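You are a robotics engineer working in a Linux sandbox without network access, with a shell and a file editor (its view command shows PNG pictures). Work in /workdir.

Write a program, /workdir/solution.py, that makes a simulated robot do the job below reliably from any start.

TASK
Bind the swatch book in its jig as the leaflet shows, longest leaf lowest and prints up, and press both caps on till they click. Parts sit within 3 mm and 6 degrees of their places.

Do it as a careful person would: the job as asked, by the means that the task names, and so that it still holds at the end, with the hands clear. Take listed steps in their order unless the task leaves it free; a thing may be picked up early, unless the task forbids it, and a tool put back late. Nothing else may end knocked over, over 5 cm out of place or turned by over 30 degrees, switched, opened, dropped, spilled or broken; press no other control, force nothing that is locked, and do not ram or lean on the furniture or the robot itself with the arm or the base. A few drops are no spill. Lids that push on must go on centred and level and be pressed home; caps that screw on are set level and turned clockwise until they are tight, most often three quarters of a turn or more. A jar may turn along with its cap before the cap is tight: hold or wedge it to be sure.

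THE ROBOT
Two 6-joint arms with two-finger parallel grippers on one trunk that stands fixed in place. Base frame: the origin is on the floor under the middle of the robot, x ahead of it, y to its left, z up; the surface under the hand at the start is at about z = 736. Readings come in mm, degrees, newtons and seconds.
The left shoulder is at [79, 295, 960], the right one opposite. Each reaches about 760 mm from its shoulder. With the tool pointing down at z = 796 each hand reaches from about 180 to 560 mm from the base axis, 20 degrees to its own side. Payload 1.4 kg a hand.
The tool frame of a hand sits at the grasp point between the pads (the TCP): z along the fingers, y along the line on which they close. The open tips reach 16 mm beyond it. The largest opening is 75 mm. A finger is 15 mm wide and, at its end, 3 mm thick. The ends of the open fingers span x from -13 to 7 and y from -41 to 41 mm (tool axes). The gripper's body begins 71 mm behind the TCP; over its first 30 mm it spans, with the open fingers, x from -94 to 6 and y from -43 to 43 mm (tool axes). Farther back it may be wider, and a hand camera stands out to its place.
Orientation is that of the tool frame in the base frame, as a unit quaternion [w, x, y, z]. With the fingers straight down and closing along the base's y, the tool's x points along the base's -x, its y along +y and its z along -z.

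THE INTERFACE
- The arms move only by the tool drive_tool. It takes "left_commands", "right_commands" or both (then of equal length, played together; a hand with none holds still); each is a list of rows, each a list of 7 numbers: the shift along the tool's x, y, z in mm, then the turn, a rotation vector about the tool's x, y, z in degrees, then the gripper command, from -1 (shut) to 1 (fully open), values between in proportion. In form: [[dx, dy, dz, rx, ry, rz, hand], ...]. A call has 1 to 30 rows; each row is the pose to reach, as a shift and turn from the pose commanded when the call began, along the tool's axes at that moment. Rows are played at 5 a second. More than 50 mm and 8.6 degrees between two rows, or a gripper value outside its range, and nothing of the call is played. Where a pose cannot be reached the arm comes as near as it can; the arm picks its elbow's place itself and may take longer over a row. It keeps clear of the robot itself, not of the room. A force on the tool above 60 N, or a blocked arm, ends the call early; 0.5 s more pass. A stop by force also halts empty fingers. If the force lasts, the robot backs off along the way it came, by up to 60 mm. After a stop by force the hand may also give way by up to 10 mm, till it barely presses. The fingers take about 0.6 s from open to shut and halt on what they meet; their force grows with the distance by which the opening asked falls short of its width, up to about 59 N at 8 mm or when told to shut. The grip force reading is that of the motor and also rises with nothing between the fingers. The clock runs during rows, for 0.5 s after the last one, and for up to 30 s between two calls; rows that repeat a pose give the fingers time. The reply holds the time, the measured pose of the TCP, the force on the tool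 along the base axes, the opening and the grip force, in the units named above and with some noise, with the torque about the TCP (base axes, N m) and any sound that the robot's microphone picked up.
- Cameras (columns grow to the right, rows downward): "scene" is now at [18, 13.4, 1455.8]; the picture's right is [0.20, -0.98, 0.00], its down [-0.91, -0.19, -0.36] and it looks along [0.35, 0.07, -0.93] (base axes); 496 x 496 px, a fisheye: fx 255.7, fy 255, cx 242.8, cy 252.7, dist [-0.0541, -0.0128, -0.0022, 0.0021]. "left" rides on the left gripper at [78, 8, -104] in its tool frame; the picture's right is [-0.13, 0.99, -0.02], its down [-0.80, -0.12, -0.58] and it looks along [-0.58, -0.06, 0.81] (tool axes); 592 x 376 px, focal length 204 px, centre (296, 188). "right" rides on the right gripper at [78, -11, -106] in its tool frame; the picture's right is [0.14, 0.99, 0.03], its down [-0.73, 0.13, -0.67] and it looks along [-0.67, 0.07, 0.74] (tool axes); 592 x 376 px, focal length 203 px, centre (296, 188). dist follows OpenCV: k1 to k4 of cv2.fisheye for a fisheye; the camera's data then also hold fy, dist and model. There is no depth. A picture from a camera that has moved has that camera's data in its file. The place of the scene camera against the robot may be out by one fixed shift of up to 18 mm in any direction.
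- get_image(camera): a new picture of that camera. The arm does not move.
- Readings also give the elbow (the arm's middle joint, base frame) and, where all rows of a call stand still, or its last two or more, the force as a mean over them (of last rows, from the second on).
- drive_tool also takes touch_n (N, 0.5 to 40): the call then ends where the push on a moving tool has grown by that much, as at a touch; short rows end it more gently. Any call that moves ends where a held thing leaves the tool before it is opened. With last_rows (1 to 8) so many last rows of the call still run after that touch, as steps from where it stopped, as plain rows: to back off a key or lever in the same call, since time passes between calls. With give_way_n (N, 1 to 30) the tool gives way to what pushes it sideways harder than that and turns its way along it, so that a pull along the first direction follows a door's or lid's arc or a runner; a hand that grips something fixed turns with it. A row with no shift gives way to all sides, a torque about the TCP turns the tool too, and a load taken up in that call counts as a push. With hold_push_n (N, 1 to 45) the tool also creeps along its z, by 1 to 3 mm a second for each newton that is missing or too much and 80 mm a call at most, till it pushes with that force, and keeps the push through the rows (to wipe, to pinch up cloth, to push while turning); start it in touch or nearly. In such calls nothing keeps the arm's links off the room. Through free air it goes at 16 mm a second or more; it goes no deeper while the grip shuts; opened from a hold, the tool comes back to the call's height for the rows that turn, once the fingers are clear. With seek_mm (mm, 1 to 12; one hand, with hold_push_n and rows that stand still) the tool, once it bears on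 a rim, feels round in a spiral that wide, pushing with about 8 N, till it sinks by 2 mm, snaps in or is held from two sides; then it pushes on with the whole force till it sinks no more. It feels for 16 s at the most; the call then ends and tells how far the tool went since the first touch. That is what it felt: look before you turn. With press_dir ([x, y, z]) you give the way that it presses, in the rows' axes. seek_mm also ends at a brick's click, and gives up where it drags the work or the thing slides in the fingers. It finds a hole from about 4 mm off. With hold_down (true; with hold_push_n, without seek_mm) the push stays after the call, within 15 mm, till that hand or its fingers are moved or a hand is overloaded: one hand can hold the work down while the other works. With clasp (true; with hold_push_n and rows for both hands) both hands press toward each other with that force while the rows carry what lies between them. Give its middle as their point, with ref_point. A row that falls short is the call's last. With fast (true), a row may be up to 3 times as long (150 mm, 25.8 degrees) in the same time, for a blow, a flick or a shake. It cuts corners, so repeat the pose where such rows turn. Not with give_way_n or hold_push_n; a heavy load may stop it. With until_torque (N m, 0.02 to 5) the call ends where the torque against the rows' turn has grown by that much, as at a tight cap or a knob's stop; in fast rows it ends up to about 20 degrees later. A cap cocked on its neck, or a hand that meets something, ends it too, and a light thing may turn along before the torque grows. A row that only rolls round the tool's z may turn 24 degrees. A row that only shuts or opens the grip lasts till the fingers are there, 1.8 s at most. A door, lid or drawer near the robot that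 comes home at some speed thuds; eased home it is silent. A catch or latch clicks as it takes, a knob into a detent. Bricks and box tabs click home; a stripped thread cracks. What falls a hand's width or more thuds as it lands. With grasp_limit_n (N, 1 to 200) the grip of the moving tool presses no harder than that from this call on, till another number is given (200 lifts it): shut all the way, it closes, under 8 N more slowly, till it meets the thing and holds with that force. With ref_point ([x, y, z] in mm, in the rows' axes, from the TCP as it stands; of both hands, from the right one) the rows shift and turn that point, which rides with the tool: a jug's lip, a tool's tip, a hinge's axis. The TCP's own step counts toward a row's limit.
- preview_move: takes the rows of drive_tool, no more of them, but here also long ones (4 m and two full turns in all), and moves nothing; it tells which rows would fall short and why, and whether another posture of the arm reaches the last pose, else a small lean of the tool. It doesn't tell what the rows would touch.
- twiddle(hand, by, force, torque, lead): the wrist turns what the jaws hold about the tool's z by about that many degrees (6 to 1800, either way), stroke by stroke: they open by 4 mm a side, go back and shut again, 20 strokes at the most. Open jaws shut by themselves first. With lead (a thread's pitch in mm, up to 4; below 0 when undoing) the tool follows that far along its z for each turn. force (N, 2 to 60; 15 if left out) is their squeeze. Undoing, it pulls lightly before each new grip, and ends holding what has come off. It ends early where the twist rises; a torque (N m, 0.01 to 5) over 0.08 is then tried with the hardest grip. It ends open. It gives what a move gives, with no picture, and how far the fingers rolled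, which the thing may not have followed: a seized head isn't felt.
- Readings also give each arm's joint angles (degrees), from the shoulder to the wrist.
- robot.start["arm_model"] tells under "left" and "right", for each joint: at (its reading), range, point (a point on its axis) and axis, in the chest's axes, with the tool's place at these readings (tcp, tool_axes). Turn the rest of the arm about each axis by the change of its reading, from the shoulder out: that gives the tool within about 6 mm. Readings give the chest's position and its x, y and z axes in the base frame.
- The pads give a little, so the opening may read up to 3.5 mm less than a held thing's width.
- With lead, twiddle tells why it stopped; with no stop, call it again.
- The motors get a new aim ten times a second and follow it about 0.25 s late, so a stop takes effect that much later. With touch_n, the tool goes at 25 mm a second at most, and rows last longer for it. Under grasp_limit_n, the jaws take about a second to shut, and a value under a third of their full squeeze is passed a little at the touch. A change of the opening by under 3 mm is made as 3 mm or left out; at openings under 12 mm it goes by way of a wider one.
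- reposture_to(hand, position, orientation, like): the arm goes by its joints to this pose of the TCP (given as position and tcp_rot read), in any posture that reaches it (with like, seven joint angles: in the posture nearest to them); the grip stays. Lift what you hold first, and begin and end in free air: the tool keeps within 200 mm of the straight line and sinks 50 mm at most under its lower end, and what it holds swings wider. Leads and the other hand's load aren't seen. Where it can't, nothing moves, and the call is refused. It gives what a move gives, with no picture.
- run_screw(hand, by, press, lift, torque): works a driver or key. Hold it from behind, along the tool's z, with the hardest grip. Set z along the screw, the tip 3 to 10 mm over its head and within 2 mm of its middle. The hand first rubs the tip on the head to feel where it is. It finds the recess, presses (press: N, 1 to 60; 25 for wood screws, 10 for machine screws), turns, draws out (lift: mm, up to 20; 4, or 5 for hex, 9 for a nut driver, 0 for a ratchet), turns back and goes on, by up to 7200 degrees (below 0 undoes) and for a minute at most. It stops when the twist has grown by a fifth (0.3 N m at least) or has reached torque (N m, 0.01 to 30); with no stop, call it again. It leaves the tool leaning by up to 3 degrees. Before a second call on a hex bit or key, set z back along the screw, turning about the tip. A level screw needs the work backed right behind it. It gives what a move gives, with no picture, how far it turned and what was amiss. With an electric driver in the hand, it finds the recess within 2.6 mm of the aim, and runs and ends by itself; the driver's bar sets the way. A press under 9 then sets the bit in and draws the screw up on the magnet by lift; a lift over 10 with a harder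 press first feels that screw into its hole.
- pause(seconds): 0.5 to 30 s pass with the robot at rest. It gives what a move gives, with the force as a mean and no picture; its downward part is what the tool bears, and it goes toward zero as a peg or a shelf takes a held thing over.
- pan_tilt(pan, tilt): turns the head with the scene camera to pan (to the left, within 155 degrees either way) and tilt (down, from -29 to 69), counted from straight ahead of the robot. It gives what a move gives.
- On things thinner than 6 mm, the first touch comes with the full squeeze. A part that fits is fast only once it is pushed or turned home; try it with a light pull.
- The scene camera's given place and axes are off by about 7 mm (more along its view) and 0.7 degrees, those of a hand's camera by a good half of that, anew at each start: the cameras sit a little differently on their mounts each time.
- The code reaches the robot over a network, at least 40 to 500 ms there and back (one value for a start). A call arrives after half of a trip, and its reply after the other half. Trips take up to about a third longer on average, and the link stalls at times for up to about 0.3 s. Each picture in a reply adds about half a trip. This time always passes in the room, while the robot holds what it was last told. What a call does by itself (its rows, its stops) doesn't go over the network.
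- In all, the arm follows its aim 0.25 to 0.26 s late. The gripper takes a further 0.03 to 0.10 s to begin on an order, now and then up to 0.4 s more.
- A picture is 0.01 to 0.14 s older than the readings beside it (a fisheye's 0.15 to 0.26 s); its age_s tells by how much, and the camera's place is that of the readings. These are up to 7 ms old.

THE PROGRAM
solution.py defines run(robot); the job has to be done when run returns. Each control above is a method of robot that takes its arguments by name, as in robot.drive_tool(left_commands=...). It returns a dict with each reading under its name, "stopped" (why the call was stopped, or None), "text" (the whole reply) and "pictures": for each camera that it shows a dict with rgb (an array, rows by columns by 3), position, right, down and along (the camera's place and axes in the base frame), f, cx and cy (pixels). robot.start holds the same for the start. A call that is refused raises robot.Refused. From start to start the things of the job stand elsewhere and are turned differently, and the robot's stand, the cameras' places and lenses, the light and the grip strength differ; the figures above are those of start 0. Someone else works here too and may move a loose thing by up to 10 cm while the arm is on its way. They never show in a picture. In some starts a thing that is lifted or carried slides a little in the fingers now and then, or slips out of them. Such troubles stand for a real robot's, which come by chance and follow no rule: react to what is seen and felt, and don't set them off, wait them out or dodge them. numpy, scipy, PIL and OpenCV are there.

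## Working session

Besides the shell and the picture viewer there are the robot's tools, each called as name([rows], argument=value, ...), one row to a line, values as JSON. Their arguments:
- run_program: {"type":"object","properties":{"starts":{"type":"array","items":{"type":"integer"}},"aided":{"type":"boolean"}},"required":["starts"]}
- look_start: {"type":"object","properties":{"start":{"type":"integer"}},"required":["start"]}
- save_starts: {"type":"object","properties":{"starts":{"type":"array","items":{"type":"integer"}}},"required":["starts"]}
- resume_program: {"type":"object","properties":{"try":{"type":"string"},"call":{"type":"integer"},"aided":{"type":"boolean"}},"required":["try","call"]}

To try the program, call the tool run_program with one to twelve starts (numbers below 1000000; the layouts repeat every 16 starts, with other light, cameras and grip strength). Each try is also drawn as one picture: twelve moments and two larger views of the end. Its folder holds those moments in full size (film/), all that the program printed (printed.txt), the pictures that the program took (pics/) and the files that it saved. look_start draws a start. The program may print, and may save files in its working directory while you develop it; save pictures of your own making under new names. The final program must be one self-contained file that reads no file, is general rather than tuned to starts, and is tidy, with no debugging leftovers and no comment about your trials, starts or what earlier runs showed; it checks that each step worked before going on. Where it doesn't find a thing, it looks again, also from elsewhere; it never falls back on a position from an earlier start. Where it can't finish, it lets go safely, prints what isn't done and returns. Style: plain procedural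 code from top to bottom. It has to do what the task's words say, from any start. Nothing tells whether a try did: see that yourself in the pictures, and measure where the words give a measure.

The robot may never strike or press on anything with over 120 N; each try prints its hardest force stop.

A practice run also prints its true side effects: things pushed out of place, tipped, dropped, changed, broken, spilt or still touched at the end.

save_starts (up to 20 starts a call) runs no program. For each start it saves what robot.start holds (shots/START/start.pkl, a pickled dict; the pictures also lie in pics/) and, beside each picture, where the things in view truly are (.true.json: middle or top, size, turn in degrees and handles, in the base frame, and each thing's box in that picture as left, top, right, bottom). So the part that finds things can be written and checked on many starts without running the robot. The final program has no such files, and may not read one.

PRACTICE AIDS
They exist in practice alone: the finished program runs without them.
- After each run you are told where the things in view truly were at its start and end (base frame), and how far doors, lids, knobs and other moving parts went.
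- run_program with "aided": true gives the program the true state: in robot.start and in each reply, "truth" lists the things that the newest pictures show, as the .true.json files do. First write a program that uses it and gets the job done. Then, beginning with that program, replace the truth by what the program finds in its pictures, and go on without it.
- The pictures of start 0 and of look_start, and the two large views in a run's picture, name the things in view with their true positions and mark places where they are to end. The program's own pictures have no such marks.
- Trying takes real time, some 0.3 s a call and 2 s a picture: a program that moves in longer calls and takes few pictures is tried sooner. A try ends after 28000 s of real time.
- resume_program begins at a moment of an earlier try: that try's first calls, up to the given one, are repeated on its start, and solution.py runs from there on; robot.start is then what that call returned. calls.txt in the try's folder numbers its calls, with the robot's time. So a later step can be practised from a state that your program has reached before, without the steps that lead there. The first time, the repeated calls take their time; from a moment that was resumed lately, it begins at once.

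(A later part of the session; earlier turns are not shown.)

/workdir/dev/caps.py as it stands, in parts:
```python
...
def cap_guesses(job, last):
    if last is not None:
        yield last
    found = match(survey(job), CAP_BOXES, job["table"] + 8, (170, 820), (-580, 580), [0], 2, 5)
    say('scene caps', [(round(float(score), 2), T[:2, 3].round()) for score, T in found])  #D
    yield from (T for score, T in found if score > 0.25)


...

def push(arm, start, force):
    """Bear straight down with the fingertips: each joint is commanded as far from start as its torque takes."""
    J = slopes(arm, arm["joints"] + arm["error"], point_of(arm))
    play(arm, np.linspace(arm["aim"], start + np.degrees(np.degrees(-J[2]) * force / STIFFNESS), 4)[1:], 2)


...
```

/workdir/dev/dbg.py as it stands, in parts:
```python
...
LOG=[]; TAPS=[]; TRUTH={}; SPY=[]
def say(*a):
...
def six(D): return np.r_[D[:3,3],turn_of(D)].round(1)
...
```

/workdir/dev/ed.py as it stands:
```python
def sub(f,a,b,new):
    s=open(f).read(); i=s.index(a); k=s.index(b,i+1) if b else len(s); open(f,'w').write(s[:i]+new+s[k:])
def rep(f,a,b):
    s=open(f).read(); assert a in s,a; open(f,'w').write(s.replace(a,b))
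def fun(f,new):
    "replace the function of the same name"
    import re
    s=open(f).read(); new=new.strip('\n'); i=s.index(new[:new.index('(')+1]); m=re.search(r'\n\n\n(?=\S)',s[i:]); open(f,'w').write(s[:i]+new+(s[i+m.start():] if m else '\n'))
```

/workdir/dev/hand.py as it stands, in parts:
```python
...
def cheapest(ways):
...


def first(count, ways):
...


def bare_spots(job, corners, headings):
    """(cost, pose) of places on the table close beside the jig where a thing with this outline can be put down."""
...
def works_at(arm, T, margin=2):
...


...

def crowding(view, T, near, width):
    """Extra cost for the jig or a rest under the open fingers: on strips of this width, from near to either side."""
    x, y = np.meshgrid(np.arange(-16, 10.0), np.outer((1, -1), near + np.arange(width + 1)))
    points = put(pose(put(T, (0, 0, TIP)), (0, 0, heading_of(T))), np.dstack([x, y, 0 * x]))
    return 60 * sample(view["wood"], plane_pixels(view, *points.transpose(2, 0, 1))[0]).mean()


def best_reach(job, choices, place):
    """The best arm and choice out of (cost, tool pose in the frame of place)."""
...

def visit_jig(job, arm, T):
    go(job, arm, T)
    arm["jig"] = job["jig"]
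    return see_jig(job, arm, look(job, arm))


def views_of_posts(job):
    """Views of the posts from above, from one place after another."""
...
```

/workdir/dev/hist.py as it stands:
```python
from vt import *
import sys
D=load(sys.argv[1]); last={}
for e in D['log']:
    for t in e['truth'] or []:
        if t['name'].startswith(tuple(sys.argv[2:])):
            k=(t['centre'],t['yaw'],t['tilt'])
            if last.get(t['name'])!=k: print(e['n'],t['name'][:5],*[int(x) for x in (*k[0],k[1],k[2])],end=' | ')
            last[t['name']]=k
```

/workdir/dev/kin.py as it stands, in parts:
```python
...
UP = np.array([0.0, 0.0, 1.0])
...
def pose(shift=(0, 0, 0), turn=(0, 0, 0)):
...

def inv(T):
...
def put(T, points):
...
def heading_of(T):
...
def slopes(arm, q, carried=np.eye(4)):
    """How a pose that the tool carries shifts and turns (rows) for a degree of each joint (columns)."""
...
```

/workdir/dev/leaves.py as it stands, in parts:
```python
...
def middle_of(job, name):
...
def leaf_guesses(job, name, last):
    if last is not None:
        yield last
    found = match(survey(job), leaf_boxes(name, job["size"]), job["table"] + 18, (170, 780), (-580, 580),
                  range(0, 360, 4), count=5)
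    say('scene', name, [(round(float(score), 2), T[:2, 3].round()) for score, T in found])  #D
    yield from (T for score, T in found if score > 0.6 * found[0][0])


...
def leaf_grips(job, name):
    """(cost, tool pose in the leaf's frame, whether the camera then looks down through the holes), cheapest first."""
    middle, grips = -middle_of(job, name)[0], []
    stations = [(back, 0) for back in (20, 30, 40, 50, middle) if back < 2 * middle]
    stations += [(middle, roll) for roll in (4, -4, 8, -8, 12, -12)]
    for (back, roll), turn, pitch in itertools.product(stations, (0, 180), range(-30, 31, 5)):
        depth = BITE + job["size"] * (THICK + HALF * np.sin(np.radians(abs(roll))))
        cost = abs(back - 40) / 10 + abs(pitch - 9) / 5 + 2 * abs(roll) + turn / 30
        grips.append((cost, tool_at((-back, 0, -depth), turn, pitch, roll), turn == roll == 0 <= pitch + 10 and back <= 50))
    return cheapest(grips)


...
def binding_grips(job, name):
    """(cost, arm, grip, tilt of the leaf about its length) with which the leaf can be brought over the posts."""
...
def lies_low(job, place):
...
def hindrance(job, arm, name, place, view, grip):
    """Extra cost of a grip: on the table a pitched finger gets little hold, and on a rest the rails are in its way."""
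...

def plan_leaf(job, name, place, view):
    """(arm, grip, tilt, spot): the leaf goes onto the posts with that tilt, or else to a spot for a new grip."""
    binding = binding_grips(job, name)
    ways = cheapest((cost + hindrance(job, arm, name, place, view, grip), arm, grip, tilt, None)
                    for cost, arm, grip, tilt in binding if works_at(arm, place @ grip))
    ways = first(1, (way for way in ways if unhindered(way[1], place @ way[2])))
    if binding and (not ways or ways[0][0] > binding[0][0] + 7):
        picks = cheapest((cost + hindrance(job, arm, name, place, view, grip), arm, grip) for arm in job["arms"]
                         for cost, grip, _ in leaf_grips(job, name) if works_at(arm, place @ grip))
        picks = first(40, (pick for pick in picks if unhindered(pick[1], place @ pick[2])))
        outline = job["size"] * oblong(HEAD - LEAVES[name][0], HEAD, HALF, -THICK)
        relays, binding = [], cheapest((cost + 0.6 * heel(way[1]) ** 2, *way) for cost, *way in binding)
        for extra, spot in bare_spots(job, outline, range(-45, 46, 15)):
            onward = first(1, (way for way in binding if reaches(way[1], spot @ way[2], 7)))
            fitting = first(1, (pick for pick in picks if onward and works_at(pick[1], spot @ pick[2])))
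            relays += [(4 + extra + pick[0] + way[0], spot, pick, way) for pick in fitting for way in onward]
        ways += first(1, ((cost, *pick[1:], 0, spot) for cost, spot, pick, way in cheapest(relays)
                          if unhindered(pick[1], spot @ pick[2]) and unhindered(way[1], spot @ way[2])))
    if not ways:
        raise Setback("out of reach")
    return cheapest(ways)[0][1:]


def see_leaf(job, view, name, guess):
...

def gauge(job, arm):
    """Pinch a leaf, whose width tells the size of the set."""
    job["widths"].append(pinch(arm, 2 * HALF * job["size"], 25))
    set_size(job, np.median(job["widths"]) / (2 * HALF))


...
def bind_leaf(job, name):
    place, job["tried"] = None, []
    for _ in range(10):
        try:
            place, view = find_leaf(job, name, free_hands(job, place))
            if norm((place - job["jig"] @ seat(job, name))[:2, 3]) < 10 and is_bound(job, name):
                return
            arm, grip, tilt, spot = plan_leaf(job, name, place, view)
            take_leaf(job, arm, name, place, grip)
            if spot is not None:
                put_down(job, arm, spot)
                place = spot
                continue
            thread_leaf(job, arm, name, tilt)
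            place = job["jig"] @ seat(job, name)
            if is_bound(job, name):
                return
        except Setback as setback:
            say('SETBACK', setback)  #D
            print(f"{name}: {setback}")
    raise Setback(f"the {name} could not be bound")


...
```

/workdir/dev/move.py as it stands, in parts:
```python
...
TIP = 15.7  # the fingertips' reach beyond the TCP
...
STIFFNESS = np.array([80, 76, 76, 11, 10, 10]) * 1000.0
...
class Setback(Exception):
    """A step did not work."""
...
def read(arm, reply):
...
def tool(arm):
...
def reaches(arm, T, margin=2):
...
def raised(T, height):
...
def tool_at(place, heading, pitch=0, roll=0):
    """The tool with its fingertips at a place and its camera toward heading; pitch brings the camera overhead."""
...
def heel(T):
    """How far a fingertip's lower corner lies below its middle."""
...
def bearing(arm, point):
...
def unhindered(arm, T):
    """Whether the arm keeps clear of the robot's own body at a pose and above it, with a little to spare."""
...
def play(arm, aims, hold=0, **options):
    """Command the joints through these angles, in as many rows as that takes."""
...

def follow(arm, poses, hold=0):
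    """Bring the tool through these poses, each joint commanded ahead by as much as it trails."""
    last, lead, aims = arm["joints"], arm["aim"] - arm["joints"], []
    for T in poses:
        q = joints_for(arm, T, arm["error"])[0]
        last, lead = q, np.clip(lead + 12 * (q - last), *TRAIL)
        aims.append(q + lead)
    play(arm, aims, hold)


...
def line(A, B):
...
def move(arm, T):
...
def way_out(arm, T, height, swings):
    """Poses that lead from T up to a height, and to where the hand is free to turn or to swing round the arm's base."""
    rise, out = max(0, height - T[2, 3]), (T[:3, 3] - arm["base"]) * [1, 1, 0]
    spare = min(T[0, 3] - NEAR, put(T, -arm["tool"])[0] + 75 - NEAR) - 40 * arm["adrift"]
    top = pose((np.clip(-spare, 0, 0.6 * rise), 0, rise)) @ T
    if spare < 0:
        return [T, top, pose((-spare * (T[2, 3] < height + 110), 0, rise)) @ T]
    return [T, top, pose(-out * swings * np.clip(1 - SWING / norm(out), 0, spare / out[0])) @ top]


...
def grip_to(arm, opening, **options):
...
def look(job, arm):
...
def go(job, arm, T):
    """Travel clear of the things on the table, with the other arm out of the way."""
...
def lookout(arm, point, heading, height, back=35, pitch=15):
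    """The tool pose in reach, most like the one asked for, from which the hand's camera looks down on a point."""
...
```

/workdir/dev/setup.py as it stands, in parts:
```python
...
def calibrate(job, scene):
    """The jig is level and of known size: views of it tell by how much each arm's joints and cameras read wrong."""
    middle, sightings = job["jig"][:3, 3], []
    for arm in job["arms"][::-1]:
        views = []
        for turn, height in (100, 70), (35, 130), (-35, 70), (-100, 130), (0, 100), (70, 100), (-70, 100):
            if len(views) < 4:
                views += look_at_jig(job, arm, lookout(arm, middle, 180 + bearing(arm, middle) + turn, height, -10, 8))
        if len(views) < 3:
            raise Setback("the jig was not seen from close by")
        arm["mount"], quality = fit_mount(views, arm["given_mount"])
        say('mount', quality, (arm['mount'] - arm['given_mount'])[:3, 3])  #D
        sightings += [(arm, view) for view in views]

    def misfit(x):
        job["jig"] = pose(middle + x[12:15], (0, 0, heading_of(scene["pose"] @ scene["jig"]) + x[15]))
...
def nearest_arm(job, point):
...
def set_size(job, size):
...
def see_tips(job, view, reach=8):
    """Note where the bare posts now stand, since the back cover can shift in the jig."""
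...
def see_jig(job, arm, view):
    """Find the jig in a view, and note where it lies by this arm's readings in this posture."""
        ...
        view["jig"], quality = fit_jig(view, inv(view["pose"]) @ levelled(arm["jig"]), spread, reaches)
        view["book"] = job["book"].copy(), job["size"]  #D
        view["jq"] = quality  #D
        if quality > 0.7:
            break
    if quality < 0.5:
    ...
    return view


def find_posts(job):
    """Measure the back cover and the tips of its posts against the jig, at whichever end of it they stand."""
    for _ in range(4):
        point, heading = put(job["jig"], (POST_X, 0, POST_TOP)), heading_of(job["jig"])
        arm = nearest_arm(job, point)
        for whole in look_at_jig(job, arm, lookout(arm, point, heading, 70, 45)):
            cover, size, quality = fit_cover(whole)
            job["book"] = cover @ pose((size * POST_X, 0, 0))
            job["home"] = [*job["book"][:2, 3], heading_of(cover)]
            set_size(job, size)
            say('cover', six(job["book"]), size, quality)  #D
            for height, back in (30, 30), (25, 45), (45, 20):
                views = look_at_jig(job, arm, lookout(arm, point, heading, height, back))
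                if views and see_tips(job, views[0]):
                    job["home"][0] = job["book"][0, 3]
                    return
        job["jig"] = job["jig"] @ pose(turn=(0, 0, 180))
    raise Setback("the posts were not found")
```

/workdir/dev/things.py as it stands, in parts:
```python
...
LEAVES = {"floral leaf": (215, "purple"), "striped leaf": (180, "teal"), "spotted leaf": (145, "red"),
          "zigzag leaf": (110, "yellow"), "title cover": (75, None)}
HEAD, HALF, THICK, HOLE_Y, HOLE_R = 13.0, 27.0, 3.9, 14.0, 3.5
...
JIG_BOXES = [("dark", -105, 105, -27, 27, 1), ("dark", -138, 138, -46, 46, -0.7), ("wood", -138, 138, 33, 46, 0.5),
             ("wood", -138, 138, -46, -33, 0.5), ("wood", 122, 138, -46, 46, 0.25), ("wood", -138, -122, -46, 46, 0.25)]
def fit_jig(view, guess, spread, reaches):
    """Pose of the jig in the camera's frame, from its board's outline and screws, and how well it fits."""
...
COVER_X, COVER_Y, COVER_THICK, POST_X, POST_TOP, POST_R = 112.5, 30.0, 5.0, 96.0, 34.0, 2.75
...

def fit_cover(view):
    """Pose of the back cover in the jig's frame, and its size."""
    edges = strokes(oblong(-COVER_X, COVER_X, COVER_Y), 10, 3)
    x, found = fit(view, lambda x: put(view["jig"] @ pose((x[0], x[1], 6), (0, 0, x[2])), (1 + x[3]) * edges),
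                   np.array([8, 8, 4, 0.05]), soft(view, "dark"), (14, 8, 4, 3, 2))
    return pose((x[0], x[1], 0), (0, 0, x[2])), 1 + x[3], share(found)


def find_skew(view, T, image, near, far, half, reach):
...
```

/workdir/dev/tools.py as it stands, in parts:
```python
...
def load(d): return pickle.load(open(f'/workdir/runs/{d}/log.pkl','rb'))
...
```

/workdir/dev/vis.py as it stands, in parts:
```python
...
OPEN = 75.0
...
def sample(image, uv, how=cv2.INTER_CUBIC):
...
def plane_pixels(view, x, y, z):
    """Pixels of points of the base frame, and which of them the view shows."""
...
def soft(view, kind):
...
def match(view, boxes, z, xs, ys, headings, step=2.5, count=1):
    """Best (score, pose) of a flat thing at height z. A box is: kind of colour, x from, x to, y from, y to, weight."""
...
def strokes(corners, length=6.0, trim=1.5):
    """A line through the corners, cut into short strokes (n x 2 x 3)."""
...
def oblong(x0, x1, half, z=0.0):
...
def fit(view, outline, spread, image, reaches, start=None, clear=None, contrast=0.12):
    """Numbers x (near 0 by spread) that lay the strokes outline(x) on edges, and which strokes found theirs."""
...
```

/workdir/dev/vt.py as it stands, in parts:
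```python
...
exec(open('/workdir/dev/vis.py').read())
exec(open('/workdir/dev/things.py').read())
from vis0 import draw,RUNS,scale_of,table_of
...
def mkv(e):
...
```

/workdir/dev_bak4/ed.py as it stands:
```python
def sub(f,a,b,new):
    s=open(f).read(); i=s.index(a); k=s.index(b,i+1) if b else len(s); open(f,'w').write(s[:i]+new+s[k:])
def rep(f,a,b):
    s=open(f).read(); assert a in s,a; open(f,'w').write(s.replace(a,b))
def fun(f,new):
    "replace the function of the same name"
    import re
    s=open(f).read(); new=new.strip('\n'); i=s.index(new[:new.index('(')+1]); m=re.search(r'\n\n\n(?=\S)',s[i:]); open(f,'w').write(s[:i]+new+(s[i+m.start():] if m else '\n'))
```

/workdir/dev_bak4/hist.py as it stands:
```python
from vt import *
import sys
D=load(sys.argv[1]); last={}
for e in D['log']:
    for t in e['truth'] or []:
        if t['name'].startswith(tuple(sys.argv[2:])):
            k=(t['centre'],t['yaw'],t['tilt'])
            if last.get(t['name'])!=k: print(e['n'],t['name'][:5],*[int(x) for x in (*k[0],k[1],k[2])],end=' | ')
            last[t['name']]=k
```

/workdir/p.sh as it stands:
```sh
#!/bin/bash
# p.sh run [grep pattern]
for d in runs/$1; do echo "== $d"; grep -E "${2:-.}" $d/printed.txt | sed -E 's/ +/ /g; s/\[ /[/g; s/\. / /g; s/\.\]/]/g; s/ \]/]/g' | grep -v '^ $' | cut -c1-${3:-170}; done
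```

View /workdir/pics/a.png

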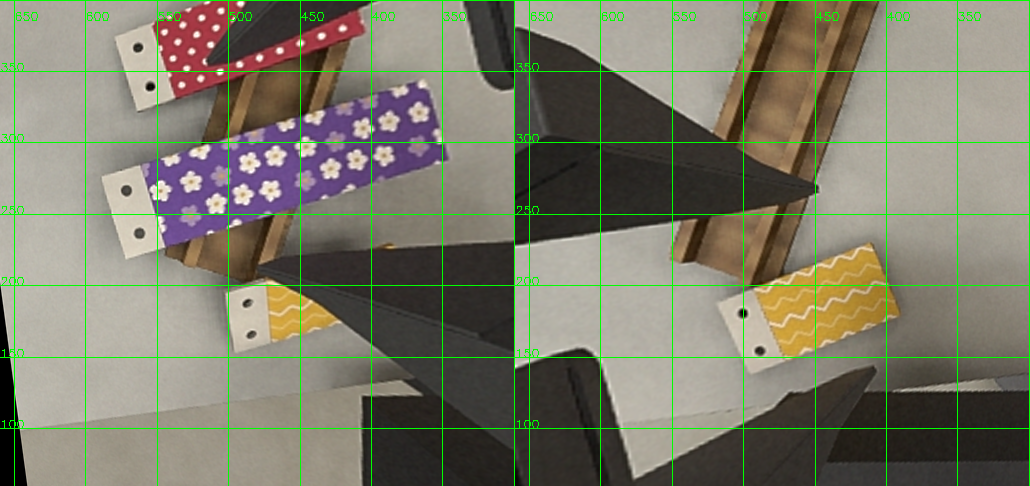

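```bash
cd /workdir/dev; cat > /tmp/e.py <<'E'
from ed import *
# --- moving
rep('move.py','''def follow(arm, poses, hold=0):
    """Bring the tool through these poses, each joint commanded ahead by as much as it trails."""
    last, lead, aims = arm["joints"], arm["aim"] - arm["joints"], []
''','''def load(arm, force):
    """How far each joint has to be commanded ahead for the fingertips to bear straight down with a force."""
    J = slopes(arm, arm["joints"] + arm["error"], pose((0, 0, TIP)))
    return np.degrees(np.degrees(-J[2]) * force / STIFFNESS)


def follow(arm, poses, hold=0, force=0):
    """Bring the tool through these poses, each joint commanded ahead by as much as it trails."""
    last, lead, aims = arm["joints"], arm["aim"] - arm["joints"], []
''')
rep('move.py','    play(arm, aims, hold)\n','    play(arm, aims + load(arm, force), hold)\n')
rep('move.py','- 40 * arm["adrift"]','- 30 * min(2, len(arm["hitches"]))')
fun('caps.py','''
def push(arm, start, force):
    play(arm, np.linspace(arm["aim"], start + load(arm, force), 4)[1:], 2)
''')
# --- setup
fun('setup.py','''
def look_at_jig(job, arm, turn, height):
    """A list of the one view that shows the jig from this side, or else an empty one."""
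    x, y, z = middle = job["jig"][:3, 3]
    try:
        go(job, arm, lookout(arm, middle, 180 + bearing(arm, middle) + turn, height, -10, 8))
    except Setback as setback:
        say('SETBACK', setback)  #D
        print(f"looking at the jig: {setback}")
        return []
    view = look(job, arm)
    T = match(view, JIG_BOXES, z, (x - 50, x + 50), (y - 50, y + 50), heading_of(job["jig"]) + np.arange(-12, 13, 3))
    view["jig"], quality = fit_jig(view, inv(view["pose"]) @ T[0][1], (20, 20, 20, 5, 5, 5), (18, 12, 8, 4, 2))
    say('jig view', arm['hand'], quality)  #D
    return [view] if quality > 0.55 else []
''')
rep('setup.py','look_at_jig(job, arm, lookout(arm, middle, 180 + bearing(arm, middle) + turn, height, -10, 8))','look_at_jig(job, arm, turn, height)')
# --- crowding
fun('hand.py','''
def crowding(view, T, near, width):
    """Extra cost for the jig or a rest under the open fingers: on strips of this width, from near to either side."""
    x, y = np.meshgrid(np.arange(-16, 10.0), np.outer((1, -1), near + np.arange(width + 1)))
    points = put(pose(put(T, (0, 0, TIP)), (0, 0, heading_of(T))), np.dstack([x, y, 0 * x]))
    uv, seen = plane_pixels(view, *points.transpose(2, 0, 1))
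    return 60 * np.where(seen, sample(view["wood"], uv), 0.1).mean()
''')
# --- leaves
rep('leaves.py','(4, -4, 8, -8, 12, -12)','(4, -4, 8, -8)')
rep('leaves.py','def plan_leaf(','''def rated(job, name, place, view, ways):
    """Of ways (cost, arm, grip, ...), those that will do for the leaf where it lies, cheapest first."""
    ways = [(hindrance(job, way[1], name, place, view, way[2]), *way) for way in ways if works_at(way[1], place @ way[2])]
    return cheapest((extra + cost, *way) for extra, cost, *way in ways if extra < 13)


def leaf_picks(job, name, place, view):
    grips = [(cost, arm, grip) for cost, grip, _ in leaf_grips(job, name) for arm in job["arms"]]
    return rated(job, name, place, view, grips)


def plan_leaf(''')
fun('leaves.py','''
def plan_leaf(job, name, place, view):
    """(arm, grip, tilt, spot): the leaf goes onto the posts with that tilt, or else to a spot for a new grip."""
    binding = binding_grips(job, name)
    ways = first(1, ((*way, None) for way in rated(job, name, place, view, binding) if unhindered(way[1], place @ way[2])))
    if binding and (not ways or ways[0][0] > binding[0][0] + 7):
        picks = first(40, (pick for pick in leaf_picks(job, name, place, view) if unhindered(pick[1], place @ pick[2])))
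        outline = job["size"] * oblong(HEAD - LEAVES[name][0], HEAD, HALF, -THICK)
        relays, binding = [], cheapest((cost + 0.6 * heel(way[1]) ** 2, *way) for cost, *way in binding)
        for extra, spot in picks and bare_spots(job, outline, range(-45, 46, 15)):
            onward = first(1, (way for way in binding if reaches(way[1], spot @ way[2], 7)))
            fitting = first(1, (pick for pick in picks if onward and works_at(pick[1], spot @ pick[2])))
            relays += [(4 + extra + pick[0] + way[0], spot, pick, way) for pick in fitting for way in onward]
        ways += first(1, ((cost, *pick[1:], 0, spot) for cost, spot, pick, way in cheapest(relays)
                          if unhindered(pick[1], spot @ pick[2]) and unhindered(way[1], spot @ way[2])))
    return cheapest(ways)[0][1:] if ways else None
''')
rep('leaves.py','def gauge(','''def plan_slide(job, name, place, view):
    """The shift, in a leaf's own frame, after which it is easiest to grip. On a rest it goes along the rails."""
    low, middle, ways = lies_low(job, place), middle_of(job, name), []
    for angle in range(90, 450, 45 if low else 180):
        shift = pose(put(pose(turn=angle * UP), (50 if low else 40, 0, 0)))
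        goal = place @ shift
        blocked = low * sum(crowding(view, goal @ tool_at(part * middle, 0), 0, HALF) for part in range(3))
        if put(goal, middle)[0] > FRONT:
            ways += [(cost + blocked, arm, goal @ grip, shift) for cost, arm, grip in leaf_picks(job, name, goal, view)]
    for _, arm, T, shift in cheapest(ways):
        if unhindered(arm, T):
            return shift
    raise Setback("out of reach")


def slide_leaf(job, name, place, shift):
    """Put the shut fingertips on a leaf that can't be gripped where it lies, and slide it. Returns its new place."""
    choices = itertools.product((1, 0.5), range(-180, 180, 30), range(-30, 31, 15), range(-50, 51, 10))
    arm, touch = best_reach(job, [(6 * (1 - part) + abs(turn) / 90 + abs(pitch) / 10 + abs(roll) / 20,
                                   tool_at(part * middle_of(job, name), turn, pitch, roll))
                                  for part, turn, pitch, roll in choices], place)
    grip_to(arm, OPEN)
    go(job, arm, raised(place @ touch, 55))
    place = see_leaf(job, look(job, arm), name, place)
    say('slide', six(touch), six(shift), six(place), arm['joints'])  #D
    grip_to(arm, 0)
    move(arm, place @ touch)
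    follow(arm, [place @ touch] * 3 + line(place @ touch, place @ shift @ touch), 3, 4)
    say('slid', look(job, arm)['n'], arm['force'], six(inv(place @ shift @ touch) @ tool(arm)))  #D
    move(arm, raised(tool(arm), 45))
    return place @ shift


def gauge(''')
rep('leaves.py','''            arm, grip, tilt, spot = plan_leaf(job, name, place, view)
''','''            plan = plan_leaf(job, name, place, view)
            if plan is None:
                place = slide_leaf(job, name, place, plan_slide(job, name, place, view))
                continue
            arm, grip, tilt, spot = plan
''')
rep('leaves.py','for _ in range(10):','for _ in range(12):')
rep('leaves.py','(170, 780)','(FRONT, 780)'); rep('caps.py','(170, 820)','(FRONT, 820)')
rep('hand.py','GIVE = ','FRONT = 170.0  # loose things lie at least this far ahead of the robot\nGIVE = ')
E
PYTHONPATH=$PYTHONPATH:. python3 /tmp/e.py; cd ..; ./resume.sh 037_start1601 title
```

```text
['281']
```

```bash
cd /workdir/dev; cat > /tmp/e.py <<'E'
from ed import *
s=open('hand.py').read(); i=s.index('def visit_jig'); moved=s[i:].strip('\n'); open('hand.py','w').write(s[:i].rstrip('\n')+'\n')
rep('setup.py','def find_posts(',moved+'\n\n\ndef find_posts(')
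fun('setup.py','''
def find_posts(job):
    """Measure the back cover and the tips of its posts against the jig, at whichever end of it they stand."""
    for height in 70, 70, 90, 90, 55, 55:
        point, heading = put(job["jig"], (POST_X, 0, POST_TOP)), heading_of(job["jig"])
        arm = nearest_arm(job, point)
        try:
            cover, size = fit_cover(visit_jig(job, arm, lookout(arm, point, heading, height, 45)))
            job["book"] = cover @ pose((size * POST_X, 0, 0))
            job["home"] = [*job["book"][:2, 3], heading_of(cover)]
            set_size(job, size)
            say('cover', six(job["book"]), size, LOG[-1]['jq'])  #D
            if any(see_tips(job, view) for view in views_of_posts(job)):
                job["home"][0] = job["book"][0, 3]
                return
        except Setback as setback:
            say('SETBACK', setback)  #D
            print(f"looking for the posts: {setback}")
        job["jig"] = job["jig"] @ pose(turn=(0, 0, 180))
    raise Setback("the posts were not found")
''')
rep('setup.py','view["book"] = job["book"].copy(), job["size"]  #D','view["book"] = job.get("book", UP).copy(), job.get("size")  #D')
fun('things.py','''
def fit_cover(view):
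    """Pose of the back cover in the jig's frame, and its size."""
    edges = strokes(oblong(-COVER_X, COVER_X, COVER_Y), 10, 3)
    x, _ = fit(view, lambda x: put(view["jig"] @ pose((x[0], x[1], 6), (0, 0, x[2])), (1 + x[3]) * edges),
               np.array([12, 12, 4, 0.05]), soft(view, "dark"), (30, 20, 12, 8, 4, 3, 2))
    return pose((x[0], x[1], 0), (0, 0, x[2])), 1 + x[3]
''')
E
PYTHONPATH=$PYTHONPATH:. python3 /tmp/e.py; cat > t_x.py <<'E'
from vt import *
import re,os
for d in sorted(glob.glob('../runs/02[3-9]*')+glob.glob('../runs/03*')):
    if not os.path.exists(d+'/log.pkl'): continue
    txt=open(d+'/printed.txt').read(); ms=re.findall(r'#(\d+) cover \[([^\]]*)\] (\S+)',txt)
    if not ms: continue
    D=load(os.path.basename(d))
    for m in ms:
        v=mkv([e for e in D['log'] if e['n']==int(m[0])][0]); c,s=fit_cover(v); b=c@pose((s*POST_X,0,0)); old=np.array(m[1].split(),float)
        if abs(old[:2]-b[:2,3]).max()>.5 or '15' in d[-2:]: print(d[8:],m[0],old[[0,1,5]],m[2],b[:2,3].round(1),round(heading_of(b),1),round(s,3),D['job']['book'][:2,3].round(1))
E
python3 -W ignore t_x.py; cd ..; ./resume.sh 037_start1601 title
```

```text
['281']Traceback (most recent call last):
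  File "/workdir/dev/t_x.py", line 7, in <module>
    D=load(os.path.basename(d))
TypeError: load() missing 1 required positional argument: 'force'
```

resume_program(try="037_start1601", call=281, aided=true)

```text
start 1601: the program ran to its end; ended at 1248 s after 272 calls; force stops 0; side effects: none; picture: runs/038_start1601/film.png
truly, at the start (base frame, mm): floral swatch leaf middle [445.0, 367.0, 772.0], turned -82.0 degrees; striped swatch leaf middle [531.0, -214.0, 771.0], turned 94.0 degrees; spotted swatch leaf middle [536.0, 379.0, 772.0], turned -82.0 degrees; zigzag swatch leaf middle [354.0, 354.0, 772.0], turned -82.0 degrees; title cover middle [616.0, -205.0, 771.0], turned 96.0 degrees; post cap middle [529.0, 51.0, 755.0], turned 79.0 degrees; post cap middle [348.0, -33.0, 755.0], turned -95.0 degrees; long leaf rest middle [445.0, 367.0, 759.0], turned -82.0 degrees; short leaf rest middle [574.0, -211.0, 759.0], turned -86.0 degrees
truly, at the end (base frame, mm): floral swatch leaf middle [465.0, 87.0, 761.0], turned -85.0 degrees; striped swatch leaf middle [464.0, 103.0, 765.0], turned -85.0 degrees; spotted swatch leaf middle [462.0, 120.0, 769.0], turned -85.0 degrees; zigzag swatch leaf middle [460.0, 137.0, 772.0], turned -85.0 degrees; title cover middle [459.0, 153.0, 776.0], turned -85.0 degrees; post cap middle [470.0, 178.0, 785.0], turned 137.0 degrees; post cap middle [444.0, 175.0, 785.0], turned -44.0 degrees; long leaf rest middle [451.0, 368.0, 759.0], turned -82.0 degrees
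```

```bash
cd /workdir/dev; sed -i 's/\bload(arm/bearing_down(arm/' move.py caps.py; python3 -W ignore t_x.py; python3 -W ignore score.py '038*'; python3 -W ignore hist.py 038_start1601 short title; cd ..; echo; ./p.sh '038*' | head -24;  ./resume.sh 037_start1618 zig
```

```text
023_start15 32 [111.1  14.    2.4] 1.07 [111.1  14. ] 2.4 1.068 [113.   13.2]
029_start1615 31 [111.9  13.1   2.1] 1.07 [111.9  13.1] 2.1 1.073 [114.4  12.5]
032_start1615 31 [112.1  13.1   2.1] 1.07 [112.1  13.2] 2.1 1.072 [114.5  12.6]
037_start1631 33 [95.4 12.4  2. ] 1.07 [112.1  13. ] 2.0 1.065 [93.5 -5.5]
037_start1631 53 [95.1 12.5  2.1] 1.07 [112.1  13.1] 2.1 1.068 [93.5 -5.5]
038_start1601 L1 BOUND  #266 setbacks []  dips 3 picks 8/4 
     0.6,-0.2,0 -0.1,-0.6,0 0.4,-0.1,0 0.8,0.4,0 0.1,0.1,0 caps [6.0, 6.0] moved {'long ': 0, 'short': 36, 'back ': 1}
3 title 616 -205 771 96 0 | 7 short 574 -211 759 -86 0 | 14 title 581 -213 771 96 0 | 14 short 538 -219 759 -86 0 | 84 title 586 -212 801 96 3 | 96 title 347 69 750 -57 0 | 107 title 344 71 775 -57 0 | 110 title 458 131 806 -86 0 | 113 title 461 156 795 -85 1 | 117 title 461 152 794 -85 2 | 121 title 461 151 794 -85 2 | 126 title 460 152 784 -85 2 | 128 title 459 154 777 -85 1 | 131 title 459 153 777 -85 1 | 135 title 459 153 776 -85 0 | 
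== runs/038_start1601
#0 CHECKPOINT title cover
#3 scene title cover [(0.66, array([636., -227])), (0.44, array([660., -139])), (0.44, array([544., 13])), (0.38, array([214., 447])), (0.38, array([212., 462]))]
#7 found title cover 1 [624.9 -225.4 782.7 -0.5 -0.3 -82.6]
#10 slide [-23.3 -5.4 14.8 -160 -0 -0] [-0 -40 0 0 0 0] [628.4 -226.2 782.9 -0.8 -0.6 -82.9] [15.03 56.98 55.87 50.41 3.82 -82.28]
#14 slid 14 [9.5, 1.0, 1.2] [0.7 0.2 2 0.2 0.4 -0.3]
#19 found title cover 0.961 [590.2 -233.1 781.2 -0.6 -0.3 -82.5]
#23 spots 259
#28 take right [-22 -1.1 9.4 -175.8 -0.3 7.7] 0.903 [588.4 -230.1 784.8 -0.4 -0.6 -82.2]
#34 hover [-4.5 -1.6 -17.6 1.9 -0.3 -0.7] taps 3 elbow 41
#35 hover [-2.4 -7.9 -18.2 2.8 0.3 -0.5] taps 0 elbow 40
#40 hover [-1.8 -11.9 -20.1 3 -0.3 -0.3] taps 2 elbow 38
#42 hover [-2.1 -6.5 -19.3 1.9 -0.4 -0.2] taps 1 elbow 38
#46 hover [-0.8 -3.8 -12.2 1.2 -0.1 -0.1] taps 1 elbow 38
#48 high 4.85 [0.1 -0 -4.9 0.5 0 -0.1] 1.31 0.5
#53 hover [-1.3 -1.6 -9 0.8 -0.1 -0.1] taps 2 elbow 38
#54 hover [-1.6 -3.7 -8.9 1.4 -0.2 -0] taps 0 elbow 38
#56 high -6.08 [0.2 3.9 5.8 -0.4 -0 0.1] 1.31 2
#59 hover [-0.7 -4.8 -13.5 1.2 -0.1 -0.2] taps 0 elbow 36
#61 high -5.06 [1.8 2 4.8 -0.6 0.3 -0.1] 1.31 0.5
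#68 hover [-0.9 -3.9 -13.7 0.6 -0.5 -0.4] taps 4 elbow 36
#69 hover [-1.7 -5.4 -12.3 1 -0.7 -0.1] taps 0 elbow 36
#71 high 7.27 [-1 -3.7 -6.9 0.8 -0.5 0] 1.31 -1
#78 hover [-0.1 -6.9 -13.2 1.2 -0.4 -0.5] taps 4 elbow 37
['479']
```

```bash
cd /workdir/dev; cat > /tmp/e.py <<'E'
from ed import *
fun('leaves.py','''
def slide_leaf(job, name, place, shift):
    """Slide a leaf with the shut fingertips: on the table by bearing on it, on a rest by its edge. Returns its place."""
    middle = middle_of(job, name)
    if lies_low(job, place):
        points, force = [(0, middle), (3, middle / 2)], 4
    else:
        points, force = [(0, middle - (0, np.sign(shift[1, 3]) * (HALF * job["size"] + 12), 7))], 0
    choices = itertools.product(points, range(-180, 180, 30), range(-30, 31, 15), range(-50, 51, 10))
    arm, touch = best_reach(job, [(cost + min(turn % 180, -turn % 180) / 30 + abs(pitch) / 10 + abs(roll) / 20,
                                   tool_at(point, turn, pitch, roll))
                                  for (cost, point), turn, pitch, roll in choices], place)
    grip_to(arm, OPEN)
    go(job, arm, raised(place @ touch, 55))
    place = see_leaf(job, look(job, arm), name, place)
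    say('slide', six(touch), six(shift), six(place), arm['joints'])  #D
    grip_to(arm, 0)
    move(arm, place @ touch)
    follow(arm, [place @ touch] * 3 + line(place @ touch, place @ shift @ touch), 3, force)
    say('slid', look(job, arm)['n'], arm['force'], six(inv(place @ shift @ touch) @ tool(arm)))  #D
    move(arm, pose(-0.15 * place[:3, :3] @ shift[:3, 3] + 45 * UP) @ tool(arm))
    return place @ shift
''')
rep('leaves.py','(50 if low else 40, 0, 0)','(55 if low else 70, 0, 0)')
E
PYTHONPATH=$PYTHONPATH:. python3 /tmp/e.py; cd ..; ./resume.sh 037_start1618 zig
```

```text
['479']
```

resume_program(try="037_start1618", call=479, aided=true)

```text
start 1618: the program ran to its end; ended at 1194 s after 521 calls; force stops 0; side effects: none; picture: runs/039_start1618/film.png
truly, at the start (base frame, mm): floral swatch leaf middle [289.0, 464.0, 757.0], turned -73.0 degrees; striped swatch leaf middle [372.0, -198.0, 759.0], turned 75.0 degrees; spotted swatch leaf middle [375.0, 491.0, 754.0], turned -72.0 degrees; zigzag swatch leaf middle [202.0, 438.0, 750.0], turned -75.0 degrees; title cover middle [465.0, -223.0, 759.0], turned 68.0 degrees; post cap middle [443.0, 72.0, 744.0], turned -15.0 degrees; post cap middle [281.0, 13.0, 744.0], turned 123.0 degrees; short leaf rest middle [417.0, -210.0, 747.0], turned -105.0 degrees; long leaf rest middle [346.0, 455.0, 746.0], turned -108.0 degrees; back cover middle [371.0, 123.0, 760.0], turned -83.0 degrees
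truly, at the end (base frame, mm): floral swatch leaf middle [371.0, 126.0, 750.0], turned -83.0 degrees; striped swatch leaf middle [368.0, 143.0, 754.0], turned -83.0 degrees; spotted swatch leaf middle [367.0, 161.0, 758.0], turned -83.0 degrees; zigzag swatch leaf middle [249.0, 118.0, 739.0], turned -97.0 degrees; title cover middle [465.0, -223.0, 759.0], turned 68.0 degrees; long leaf rest middle [361.0, 502.0, 746.0], turned -124.0 degrees; short leaf rest middle [416.0, -210.0, 747.0], turned -105.0 degrees; back cover middle [371.0, 123.0, 760.0], turned -83.0 degrees
```

```bash
cd /workdir/dev; python3 -W ignore score.py '039*'; python3 -W ignore hist.py 039_start1618 long zig; cd ..; echo; ./p.sh '039*' | head -24;  ./resume.sh 037_start1601 title
```

```text
039_start1618 L2 FAIL  #513 setbacks [('44', 'out of reach'), ('106', 'out of reach'), ('194', 'the arm fell short'), ('329', 'the arm fell short'), ('393', 'the arm fell short')]  dips 0 picks 1/1 
     1.5,-0.4,0 0.9,0.5,0 1.1,-0.7,0 -44.9,121.7,-14 -427.5,-51.1,151 caps [-26.0, -26.0] moved {'long ': 48, 'short': 0, 'back ': 0}
3 zigza 198 439 741 -69 6 | 3 long  350 455 746 -109 0 | 161 zigza 183 485 741 -61 5 | 161 long  331 482 746 -117 0 | 171 zigza 183 485 741 -61 6 | 204 zigza 199 465 741 -67 6 | 204 long  350 469 746 -114 0 | 231 zigza 221 432 741 -74 5 | 231 long  377 449 746 -108 0 | 364 zigza 212 477 741 -68 5 | 364 long  363 474 746 -116 0 | 374 zigza 212 478 741 -68 6 | 416 zigza 202 516 741 -64 5 | 416 long  349 497 746 -123 0 | 426 zigza 202 516 741 -64 6 | 441 zigza 222 490 741 -72 5 | 441 long  374 479 746 -119 0 | 466 zigza 215 535 741 -69 5 | 466 long  362 505 746 -126 0 | 510 zigza 214 533 742 -69 6 | 510 long  361 503 746 -125 0 | 513 zigza 213 530 770 -69 6 | 513 long  361 502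 746 -124 0 | 521 zigza 249 118 739 -97 0 | 
== runs/039_start1618
#0 CHECKPOINT zigzag leaf
#3 scene zigzag leaf [(0.9, array([222., 367])), (0.76, array([202., 485])), (0.61, array([217., 340])), (0.53, array([282., 396])), (0.49, array([145., 375]))]
#11 found zigzag leaf 1 [169.2 492.4 747.1 -1.2 -3.6 111.5]
#44 SETBACK out of reach
zigzag leaf: out of reach
#68 found zigzag leaf 1 [174.2 488.6 745.3 -2.5 -2.7 111.4]
#106 SETBACK out of reach
zigzag leaf: out of reach
#121 found zigzag leaf 0.984 [175.3 488.7 746 -2.2 -2.4 111.4]
#157 slide [-45.3 -4.7 14.8 44.6 166.5 29.4] [55 -0 0 0 0 0] [170.2 491.7 747.5 -2 -5.2 111.2] [41.93 15 131.91 42.01 -14.5 -39.28]
#161 slid 161 [-1.8, -7.0, 6.6] [8.6 -1.5 1.3 0.5 2.2 0.3]
#171 found zigzag leaf 1 [152.9 533.3 749.2 -0.2 -1.4 118.7]
#191 slide [-42.7 -0 15.7 0 -180 -0] [-55 0 0 0 0 0] [146.6 536.4 748.2 -1.2 -5.6 118.6] [67.13 7.44 138.01 32.38 -0.15 -49.81]
#194 REPLY ["left hand out of reach, approached as far as the arm can: row 9 (row 9: the arm would meet the robot's body; short by 10.0 mm and 0.0 degrees)"]
#194 SETBACK the arm fell short
zigzag leaf: the arm fell short
#204 found zigzag leaf 0.973 [173.1 514.6 749.6 -0.4 -1.4 113]
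#227 slide [-42.7 -2.7 15.5 0 -179.3 -15.7] [-55 0 0 0 0 0] [166.3 517.3 747.3 -1.6 -5.7 112.9] [56.84 13.13 131.77 41.48 -5.82 -54.79]
#231 slid 231 [1.0, 6.4, 0.3] [-4 -3.3 -0.7 1 -0.9 -0.4]
#241 found zigzag leaf 1 [204.2 481.2 749.2 -0.4 -0.8 105.6]
#320 spots 219
#329 REPLY ["left hand out of reach, approached as far as the arm can: row 3 (row 3: the arm would meet the robot's body; short by 4.0 mm and 0.0 degrees)"]
#329 SETBACK the arm fell short
['281']
```

resume_program(try="037_start1601", call=281, aided=true)

```text
start 1601: the program ran to its end; ended at 3039 s after 1448 calls; force stops 0; side effects: none; picture: runs/040_start1601/film.png
truly, at the start (base frame, mm): floral swatch leaf middle [445.0, 367.0, 772.0], turned -82.0 degrees; striped swatch leaf middle [531.0, -214.0, 771.0], turned 94.0 degrees; spotted swatch leaf middle [536.0, 379.0, 772.0], turned -82.0 degrees; zigzag swatch leaf middle [354.0, 354.0, 772.0], turned -82.0 degrees; title cover middle [616.0, -205.0, 771.0], turned 96.0 degrees; post cap middle [529.0, 51.0, 755.0], turned 79.0 degrees; post cap middle [348.0, -33.0, 755.0], turned -95.0 degrees; long leaf rest middle [445.0, 367.0, 759.0], turned -82.0 degrees; short leaf rest middle [574.0, -211.0, 759.0], turned -86.0 degrees
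truly, at the end (base frame, mm): floral swatch leaf middle [465.0, 92.0, 761.0], turned -85.0 degrees; striped swatch leaf middle [463.0, 108.0, 765.0], turned -86.0 degrees; spotted swatch leaf middle [462.0, 125.0, 769.0], turned -86.0 degrees; zigzag swatch leaf middle [460.0, 142.0, 772.0], turned -85.0 degrees; title cover middle [351.0, 177.0, 750.0], turned -85.0 degrees; long leaf rest middle [451.0, 368.0, 759.0], turned -82.0 degrees
```

```bash
cd /workdir/dev; python3 -W ignore score.py '040*'; python3 -W ignore hist.py 040_start1601 short title; cd ..; echo; ./p.sh '040*' | head -20
```

```text
040_start1601 L1 FAIL  #1440 setbacks [('15', 'the arm was blocked; t'), ('196', 'the fingers did not ge'), ('350', 'the fingers did not ge'), ('496', 'the fingers did not ge'), ('638', 'the arm fell short'), ('813', 'it did not go over the')]  dips 41 picks 16/8 
     0.5,-1.2,0 -0.0,-0.6,-1 0.4,-1.1,-1 0.9,-0.5,0 28.7,105.0,0 caps [-24.0, -24.0] moved {'long ': 0, 'short': 17, 'back ': 6}
3 title 616 -205 771 96 0 | 7 short 574 -211 759 -86 0 | 22 title 598 -207 771 97 0 | 22 short 557 -213 759 -86 0 | 79 title 598 -207 797 97 0 | 92 title 349 71 750 -56 0 | 261 title 348 71 750 -56 1 | 264 title 348 71 750 -56 0 | 551 title 352 69 779 -56 0 | 554 title 466 128 809 -85 1 | 557 title 468 146 803 -85 2 | 566 title 444 157 822 -85 5 | 575 title 435 166 827 -85 8 | 586 title 469 148 806 -85 2 | 589 title 467 147 819 -85 2 | 598 title 441 162 829 -86 7 | 609 title 469 148 806 -85 2 | 618 title 450 157 826 -85 4 | 627 title 439 164 829 -86 7 | 637 title 425 172 792 -86 13 | 647 title 350 73 750 -55 0 | 662 title 348 72 779 -54 1 | 665 title 461 130 806 -86 1 | 668 title 460 149 796 -85 1 | 671 title 461 152 797 -85 1 | 675 title 462 151 797 -85 1 | 679 title 461 152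 788 -85 0 | 681 title 460 154 788 -85 2 | 684 title 461 133 800 -85 1 | 687 title 460 148 797 -85 1 | 691 title 463 151 798 -85 1 | 696 title 462 151 798 -85 1 | 699 title 460 152 788 -85 1 | 702 title 461 135 799 -85 1 | 705 title 459 148 795 -85 1 | 709 title 462 150 796 -85 2 | 712 title 460 151 788 -85 1 | 715 title 461 135 799 -85 1 | 718 title 460 148 797 -86 0 | 723 title 463 152 799 -85 2 | 726 title 459 153 788 -85 2 | 729 title 462 134 799 -85 0 | 732 title 460 148 797 -86 1 | 738 title 462 150 799 -85 2 | 744 title 462 151 799 -85 2 | 749 title 458 152 788 -85 1 | 752 title 462 134 799 -85 0 | 755 title 459 149 796 -85 0 | 759 title 464 151 797 -85 2 | 762 title 463 151 796 -85 2 | 764 title 460 153 788 -85 2 | 767 title 461 134 798 -85 1 | 770 title 459 146 791 -86 0 | 775 title 460 149 792 -85 1 | 777 title 460 150 788 -85 1 | 780 title 462 135 799 -85 0 | 783 title 460 149 796 -85 1 | 789 title 462 153 798 -85 1 | 794 title 463 153 798 -85 2 | 805 title 462 153 798 -85 1 | 811 title 459 155 788 -85 0 | 821 title 347 74 750 -55 0 | 832 title 346 77 777 -55 1 | 835 title 459 131 807 -85 0 | 838 title 461 150 795 -85 1 | 842 title 461 152 796 -85 1 | 845 title 461 151 796 -85 1 | 847 title 459 152 788 -85 1 | 850 title 460 136 798 -85 0 | 853 title 460 148 796 -86 1 | 856 title 462 151 796 -85 1 | 858 title 459 152 788 -85 1 | 861 title 458 135 798 -85 1 | 864 title 459 147 795 -86 1 | 870 title 461 150 795 -85 1 | 876 title 459 151 788 -85 1 | 879 title 460 135 798 -85 1 | 882 title 460 149 797 -86 1 | 886 title 462 153 797 -85 2 | 889 title 459 153 788 -85 1 | 892 title 459 135 798 -85 1 | 895 title 459 147 795 -85 1 | 899 title 460 152 795 -85 1 | 902 title 458 152 788 -85 1 | 905 title 460 136 797 -85 1 | 908 title 460 144 795 -86 0 | 914 title 463 151 795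 -85 2 | 916 title 461 152 787 -85 2 | 919 title 459 136 798 -85 1 | 922 title 460 146 796 -86 1 | 925 title 462 149 797 -85 2 | 927 title 459 150 788 -85 1 | 930 title 459 135 798 -85 0 | 933 title 460 151 795 -86 1 | 936 title 460 154 794 -85 1 | 938 title 460 154 788 -85 1 | 948 title 348 76 750 -55 0 | 959 title 347 77 776 -55 0 | 962 title 459 131 806 -85 0 | 965 title 461 151 794 -85 1 | 968 title 461 152 794 -85 1 | 973 title 459 152 788 -85 0 | 976 title 460 136 798 -85 1 | 979 title 461 145 797 -85 1 | 987 title 462 150 798 -85 2 | 992 title 463 150 798 -85 2 | 995 title 459 153 787 -85 3 | 998 title 460 136 797 -85 1 | 1001 title 460 144 795 -85 1 | 1006 title 462 151 797 -85 2 | 1009 title 462 149 796 -85 2 | 1013 title 460 152 787 -85 2 | 1016 title 461 136 798 -85 0 | 1019 title 461 146 796 -85 1 | 1024 title 462 152 798 -85 2 | 1029 title 460 153 787 -85 2 | 1032 title 461 136 798 -85 0 | 1035 title 459 145 794 -85 1 | 1041 title 460 151 796 -85 2 | 1046 title 459 152 787 -85 2 | 1049 title 461 136 798 -85 0 | 1052 title 461 145 795 -86 0 | 1058 title 463 152 796 -85 2 | 1060 title 461 153 787 -85 2 | 1063 title 461 136 798 -85 0 | 1066 title 462 144 796 -85 1 | 1070 title 462 149 797 -85 1 | 1072 title 460 150 787 -85 2 | 1075 title 459 136 798 -85 0 | 1078 title 461 148 795 -86 1 | 1084 title 461 153 796 -85 1 | 1088 title 461 154 796 -85 2 | 1090 title 460 155 787 -85 2 | 1100 title 349 77 750 -55 0 | 1119 title 348 79 777 -55 0 | 1126 title 359 174 750 -85 0 | 1137 title 357 174 779 -85 0 | 1139 title 459 130 807 -85 0 | 1142 title 461 151 794 -85 1 | 1145 title 459 152 788 -85 0 | 1148 title 460 135 798 -85 1 | 1151 title 461 145 797 -86 1 | 1160 title 463 151 799 -85 2 | 1162 title 459 153 788 -85 2 | 1165 title 460 134 799 -85 1 | 1168 title 460 145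 796 -86 1 | 1173 title 463 150 798 -85 2 | 1178 title 460 151 788 -85 2 | 1181 title 459 134 799 -85 0 | 1184 title 458 144 794 -85 1 | 1191 title 462 153 797 -85 3 | 1194 title 459 152 787 -85 3 | 1197 title 461 135 798 -85 1 | 1200 title 459 146 795 -86 1 | 1204 title 461 151 797 -85 1 | 1207 title 459 152 788 -85 1 | 1210 title 460 134 798 -85 1 | 1213 title 461 143 796 -85 1 | 1219 title 464 151 799 -85 2 | 1223 title 464 151 798 -85 2 | 1225 title 459 153 787 -85 3 | 1228 title 460 134 799 -85 1 | 1231 title 460 143 797 -86 1 | 1236 title 463 149 799 -85 2 | 1239 title 462 148 798 -85 1 | 1243 title 460 150 788 -85 2 | 1246 title 461 134 799 -85 1 | 1249 title 461 144 797 -86 1 | 1255 title 463 153 800 -85 2 | 1258 title 463 151 798 -85 1 | 1261 title 462 154 798 -85 1 | 1269 title 462 153 798 -85 1 | 1272 title 460 154 788 -85 0 | 1281 title 356 176 750 -85 0 | 1292 title 353 176 780 -85 0 | 1294 title 460 131 807 -85 0 | 1297 title 462 150 796 -86 1 | 1302 title 462 152 796 -85 1 | 1305 title 460 152 788 -85 0 | 1308 title 460 135 799 -85 0 | 1311 title 461 145 796 -86 0 | 1316 title 462 151 797 -85 2 | 1318 title 459 153 787 -85 2 | 1321 title 460 135 799 -85 1 | 1324 title 460 147 794 -85 1 | 1329 title 461 151 794 -85 1 | 1332 title 462 151 794 -85 1 | 1336 title 461 151 788 -85 1 | 1339 title 460 135 798 -85 1 | 1342 title 461 148 796 -86 1 | 1346 title 462 153 797 -85 1 | 1350 title 462 152 797 -85 1 | 1361 title 462 152 796 -85 1 | 1366 title 462 153 797 -85 1 | 1369 title 460 153 788 -85 0 | 1372 title 460 134 798 -85 1 | 1375 title 459 148 797 -86 0 | 1380 title 462 152 797 -85 2 | 1383 title 458 152 788 -85 1 | 1386 title 459 135 798 -85 1 | 1389 title 460 148 796 -86 1 | 1393 title 464 152 796 -85 2 | 1395 title 461 153 788 -85 2 | 1398 title 459 136 799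 -85 1 | 1401 title 459 147 796 -86 1 | 1405 title 463 149 796 -86 1 | 1408 title 462 150 796 -85 1 | 1416 title 462 148 797 -86 1 | 1422 title 463 149 797 -86 1 | 1425 title 460 150 788 -85 1 | 1428 title 459 134 799 -85 2 | 1431 title 460 149 796 -85 1 | 1435 title 462 154 797 -85 1 | 1438 title 459 154 788 -85 1 | 1448 title 351 177 750 -85 0 | 
== runs/040_start1601
#0 CHECKPOINT title cover
#3 scene title cover [(0.66, array([636., -227])), (0.44, array([667., -160])), (0.42, array([544., 13])), (0.38, array([214., 447])), (0.37, array([212., 462]))]
#7 found title cover 1 [625.5 -226.1 782.6 -0.7 -0.5 -82.6]
#12 slide [-23.3 29.9 6.6 0 -173.9 -46.6] [-0 -70 0 0 0 0] [621 -222.2 784.2 -0.1 -0.9 -82.3] [5.23 75.8 20.33 68.33 -0.37 86.06]
#15 REPLY ['stopped in row 14 (right hand): the arm was blocked; the commanded pose is now the measured one']
#15 SETBACK stopped in row 14 (right hand): the arm was blocked; the commanded pose is now the measured one
title cover: stopped in row 14 (right hand): the arm was blocked; the commanded pose is now the measured one
#22 found title cover 1 [608 -225.8 782.4 -0.4 -0 -82.1]
#26 spots 258
#31 take right [-22 -2.2 7.5 -171.8 -0.5 7.5] 1 [604.7 -223.2 786.3 -0.2 -0.4 -81.5]
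#38 hover [-3.9 -0.3 -17.8 1.1 -0.5 -0.6] taps 4 elbow 41
#40 hover [-2.3 -7.3 -17.3 2.8 0 -0.2] taps 1 elbow 41
#44 hover [-0.8 -5.4 -8.4 0.9 -0.1 -0.3] taps 1 elbow 36
#46 high 4.07 [-0.2 -2.2 -3.8 0.4 0.1 -0.1] 1.3 0.5
#54 hover [0.2 -0.4 -10.7 0.4 0.2 -0.3] taps 5 elbow 38
#55 hover [-1.7 -4.4 -9.2 1.3 -0.4 -0.3] taps 0 elbow 38
#57 high -6.7 [0.3 4.5 6.1 -0.6 -0.2 -0.2] 1.3 2
#62 hover [1.4 -4 -9.7 0.6 0 -0] taps 2 elbow 36
#63 hover [-1.3 -3.7 -6.8 0.6 -0.8 -0.2] taps 0 elbow 36
```

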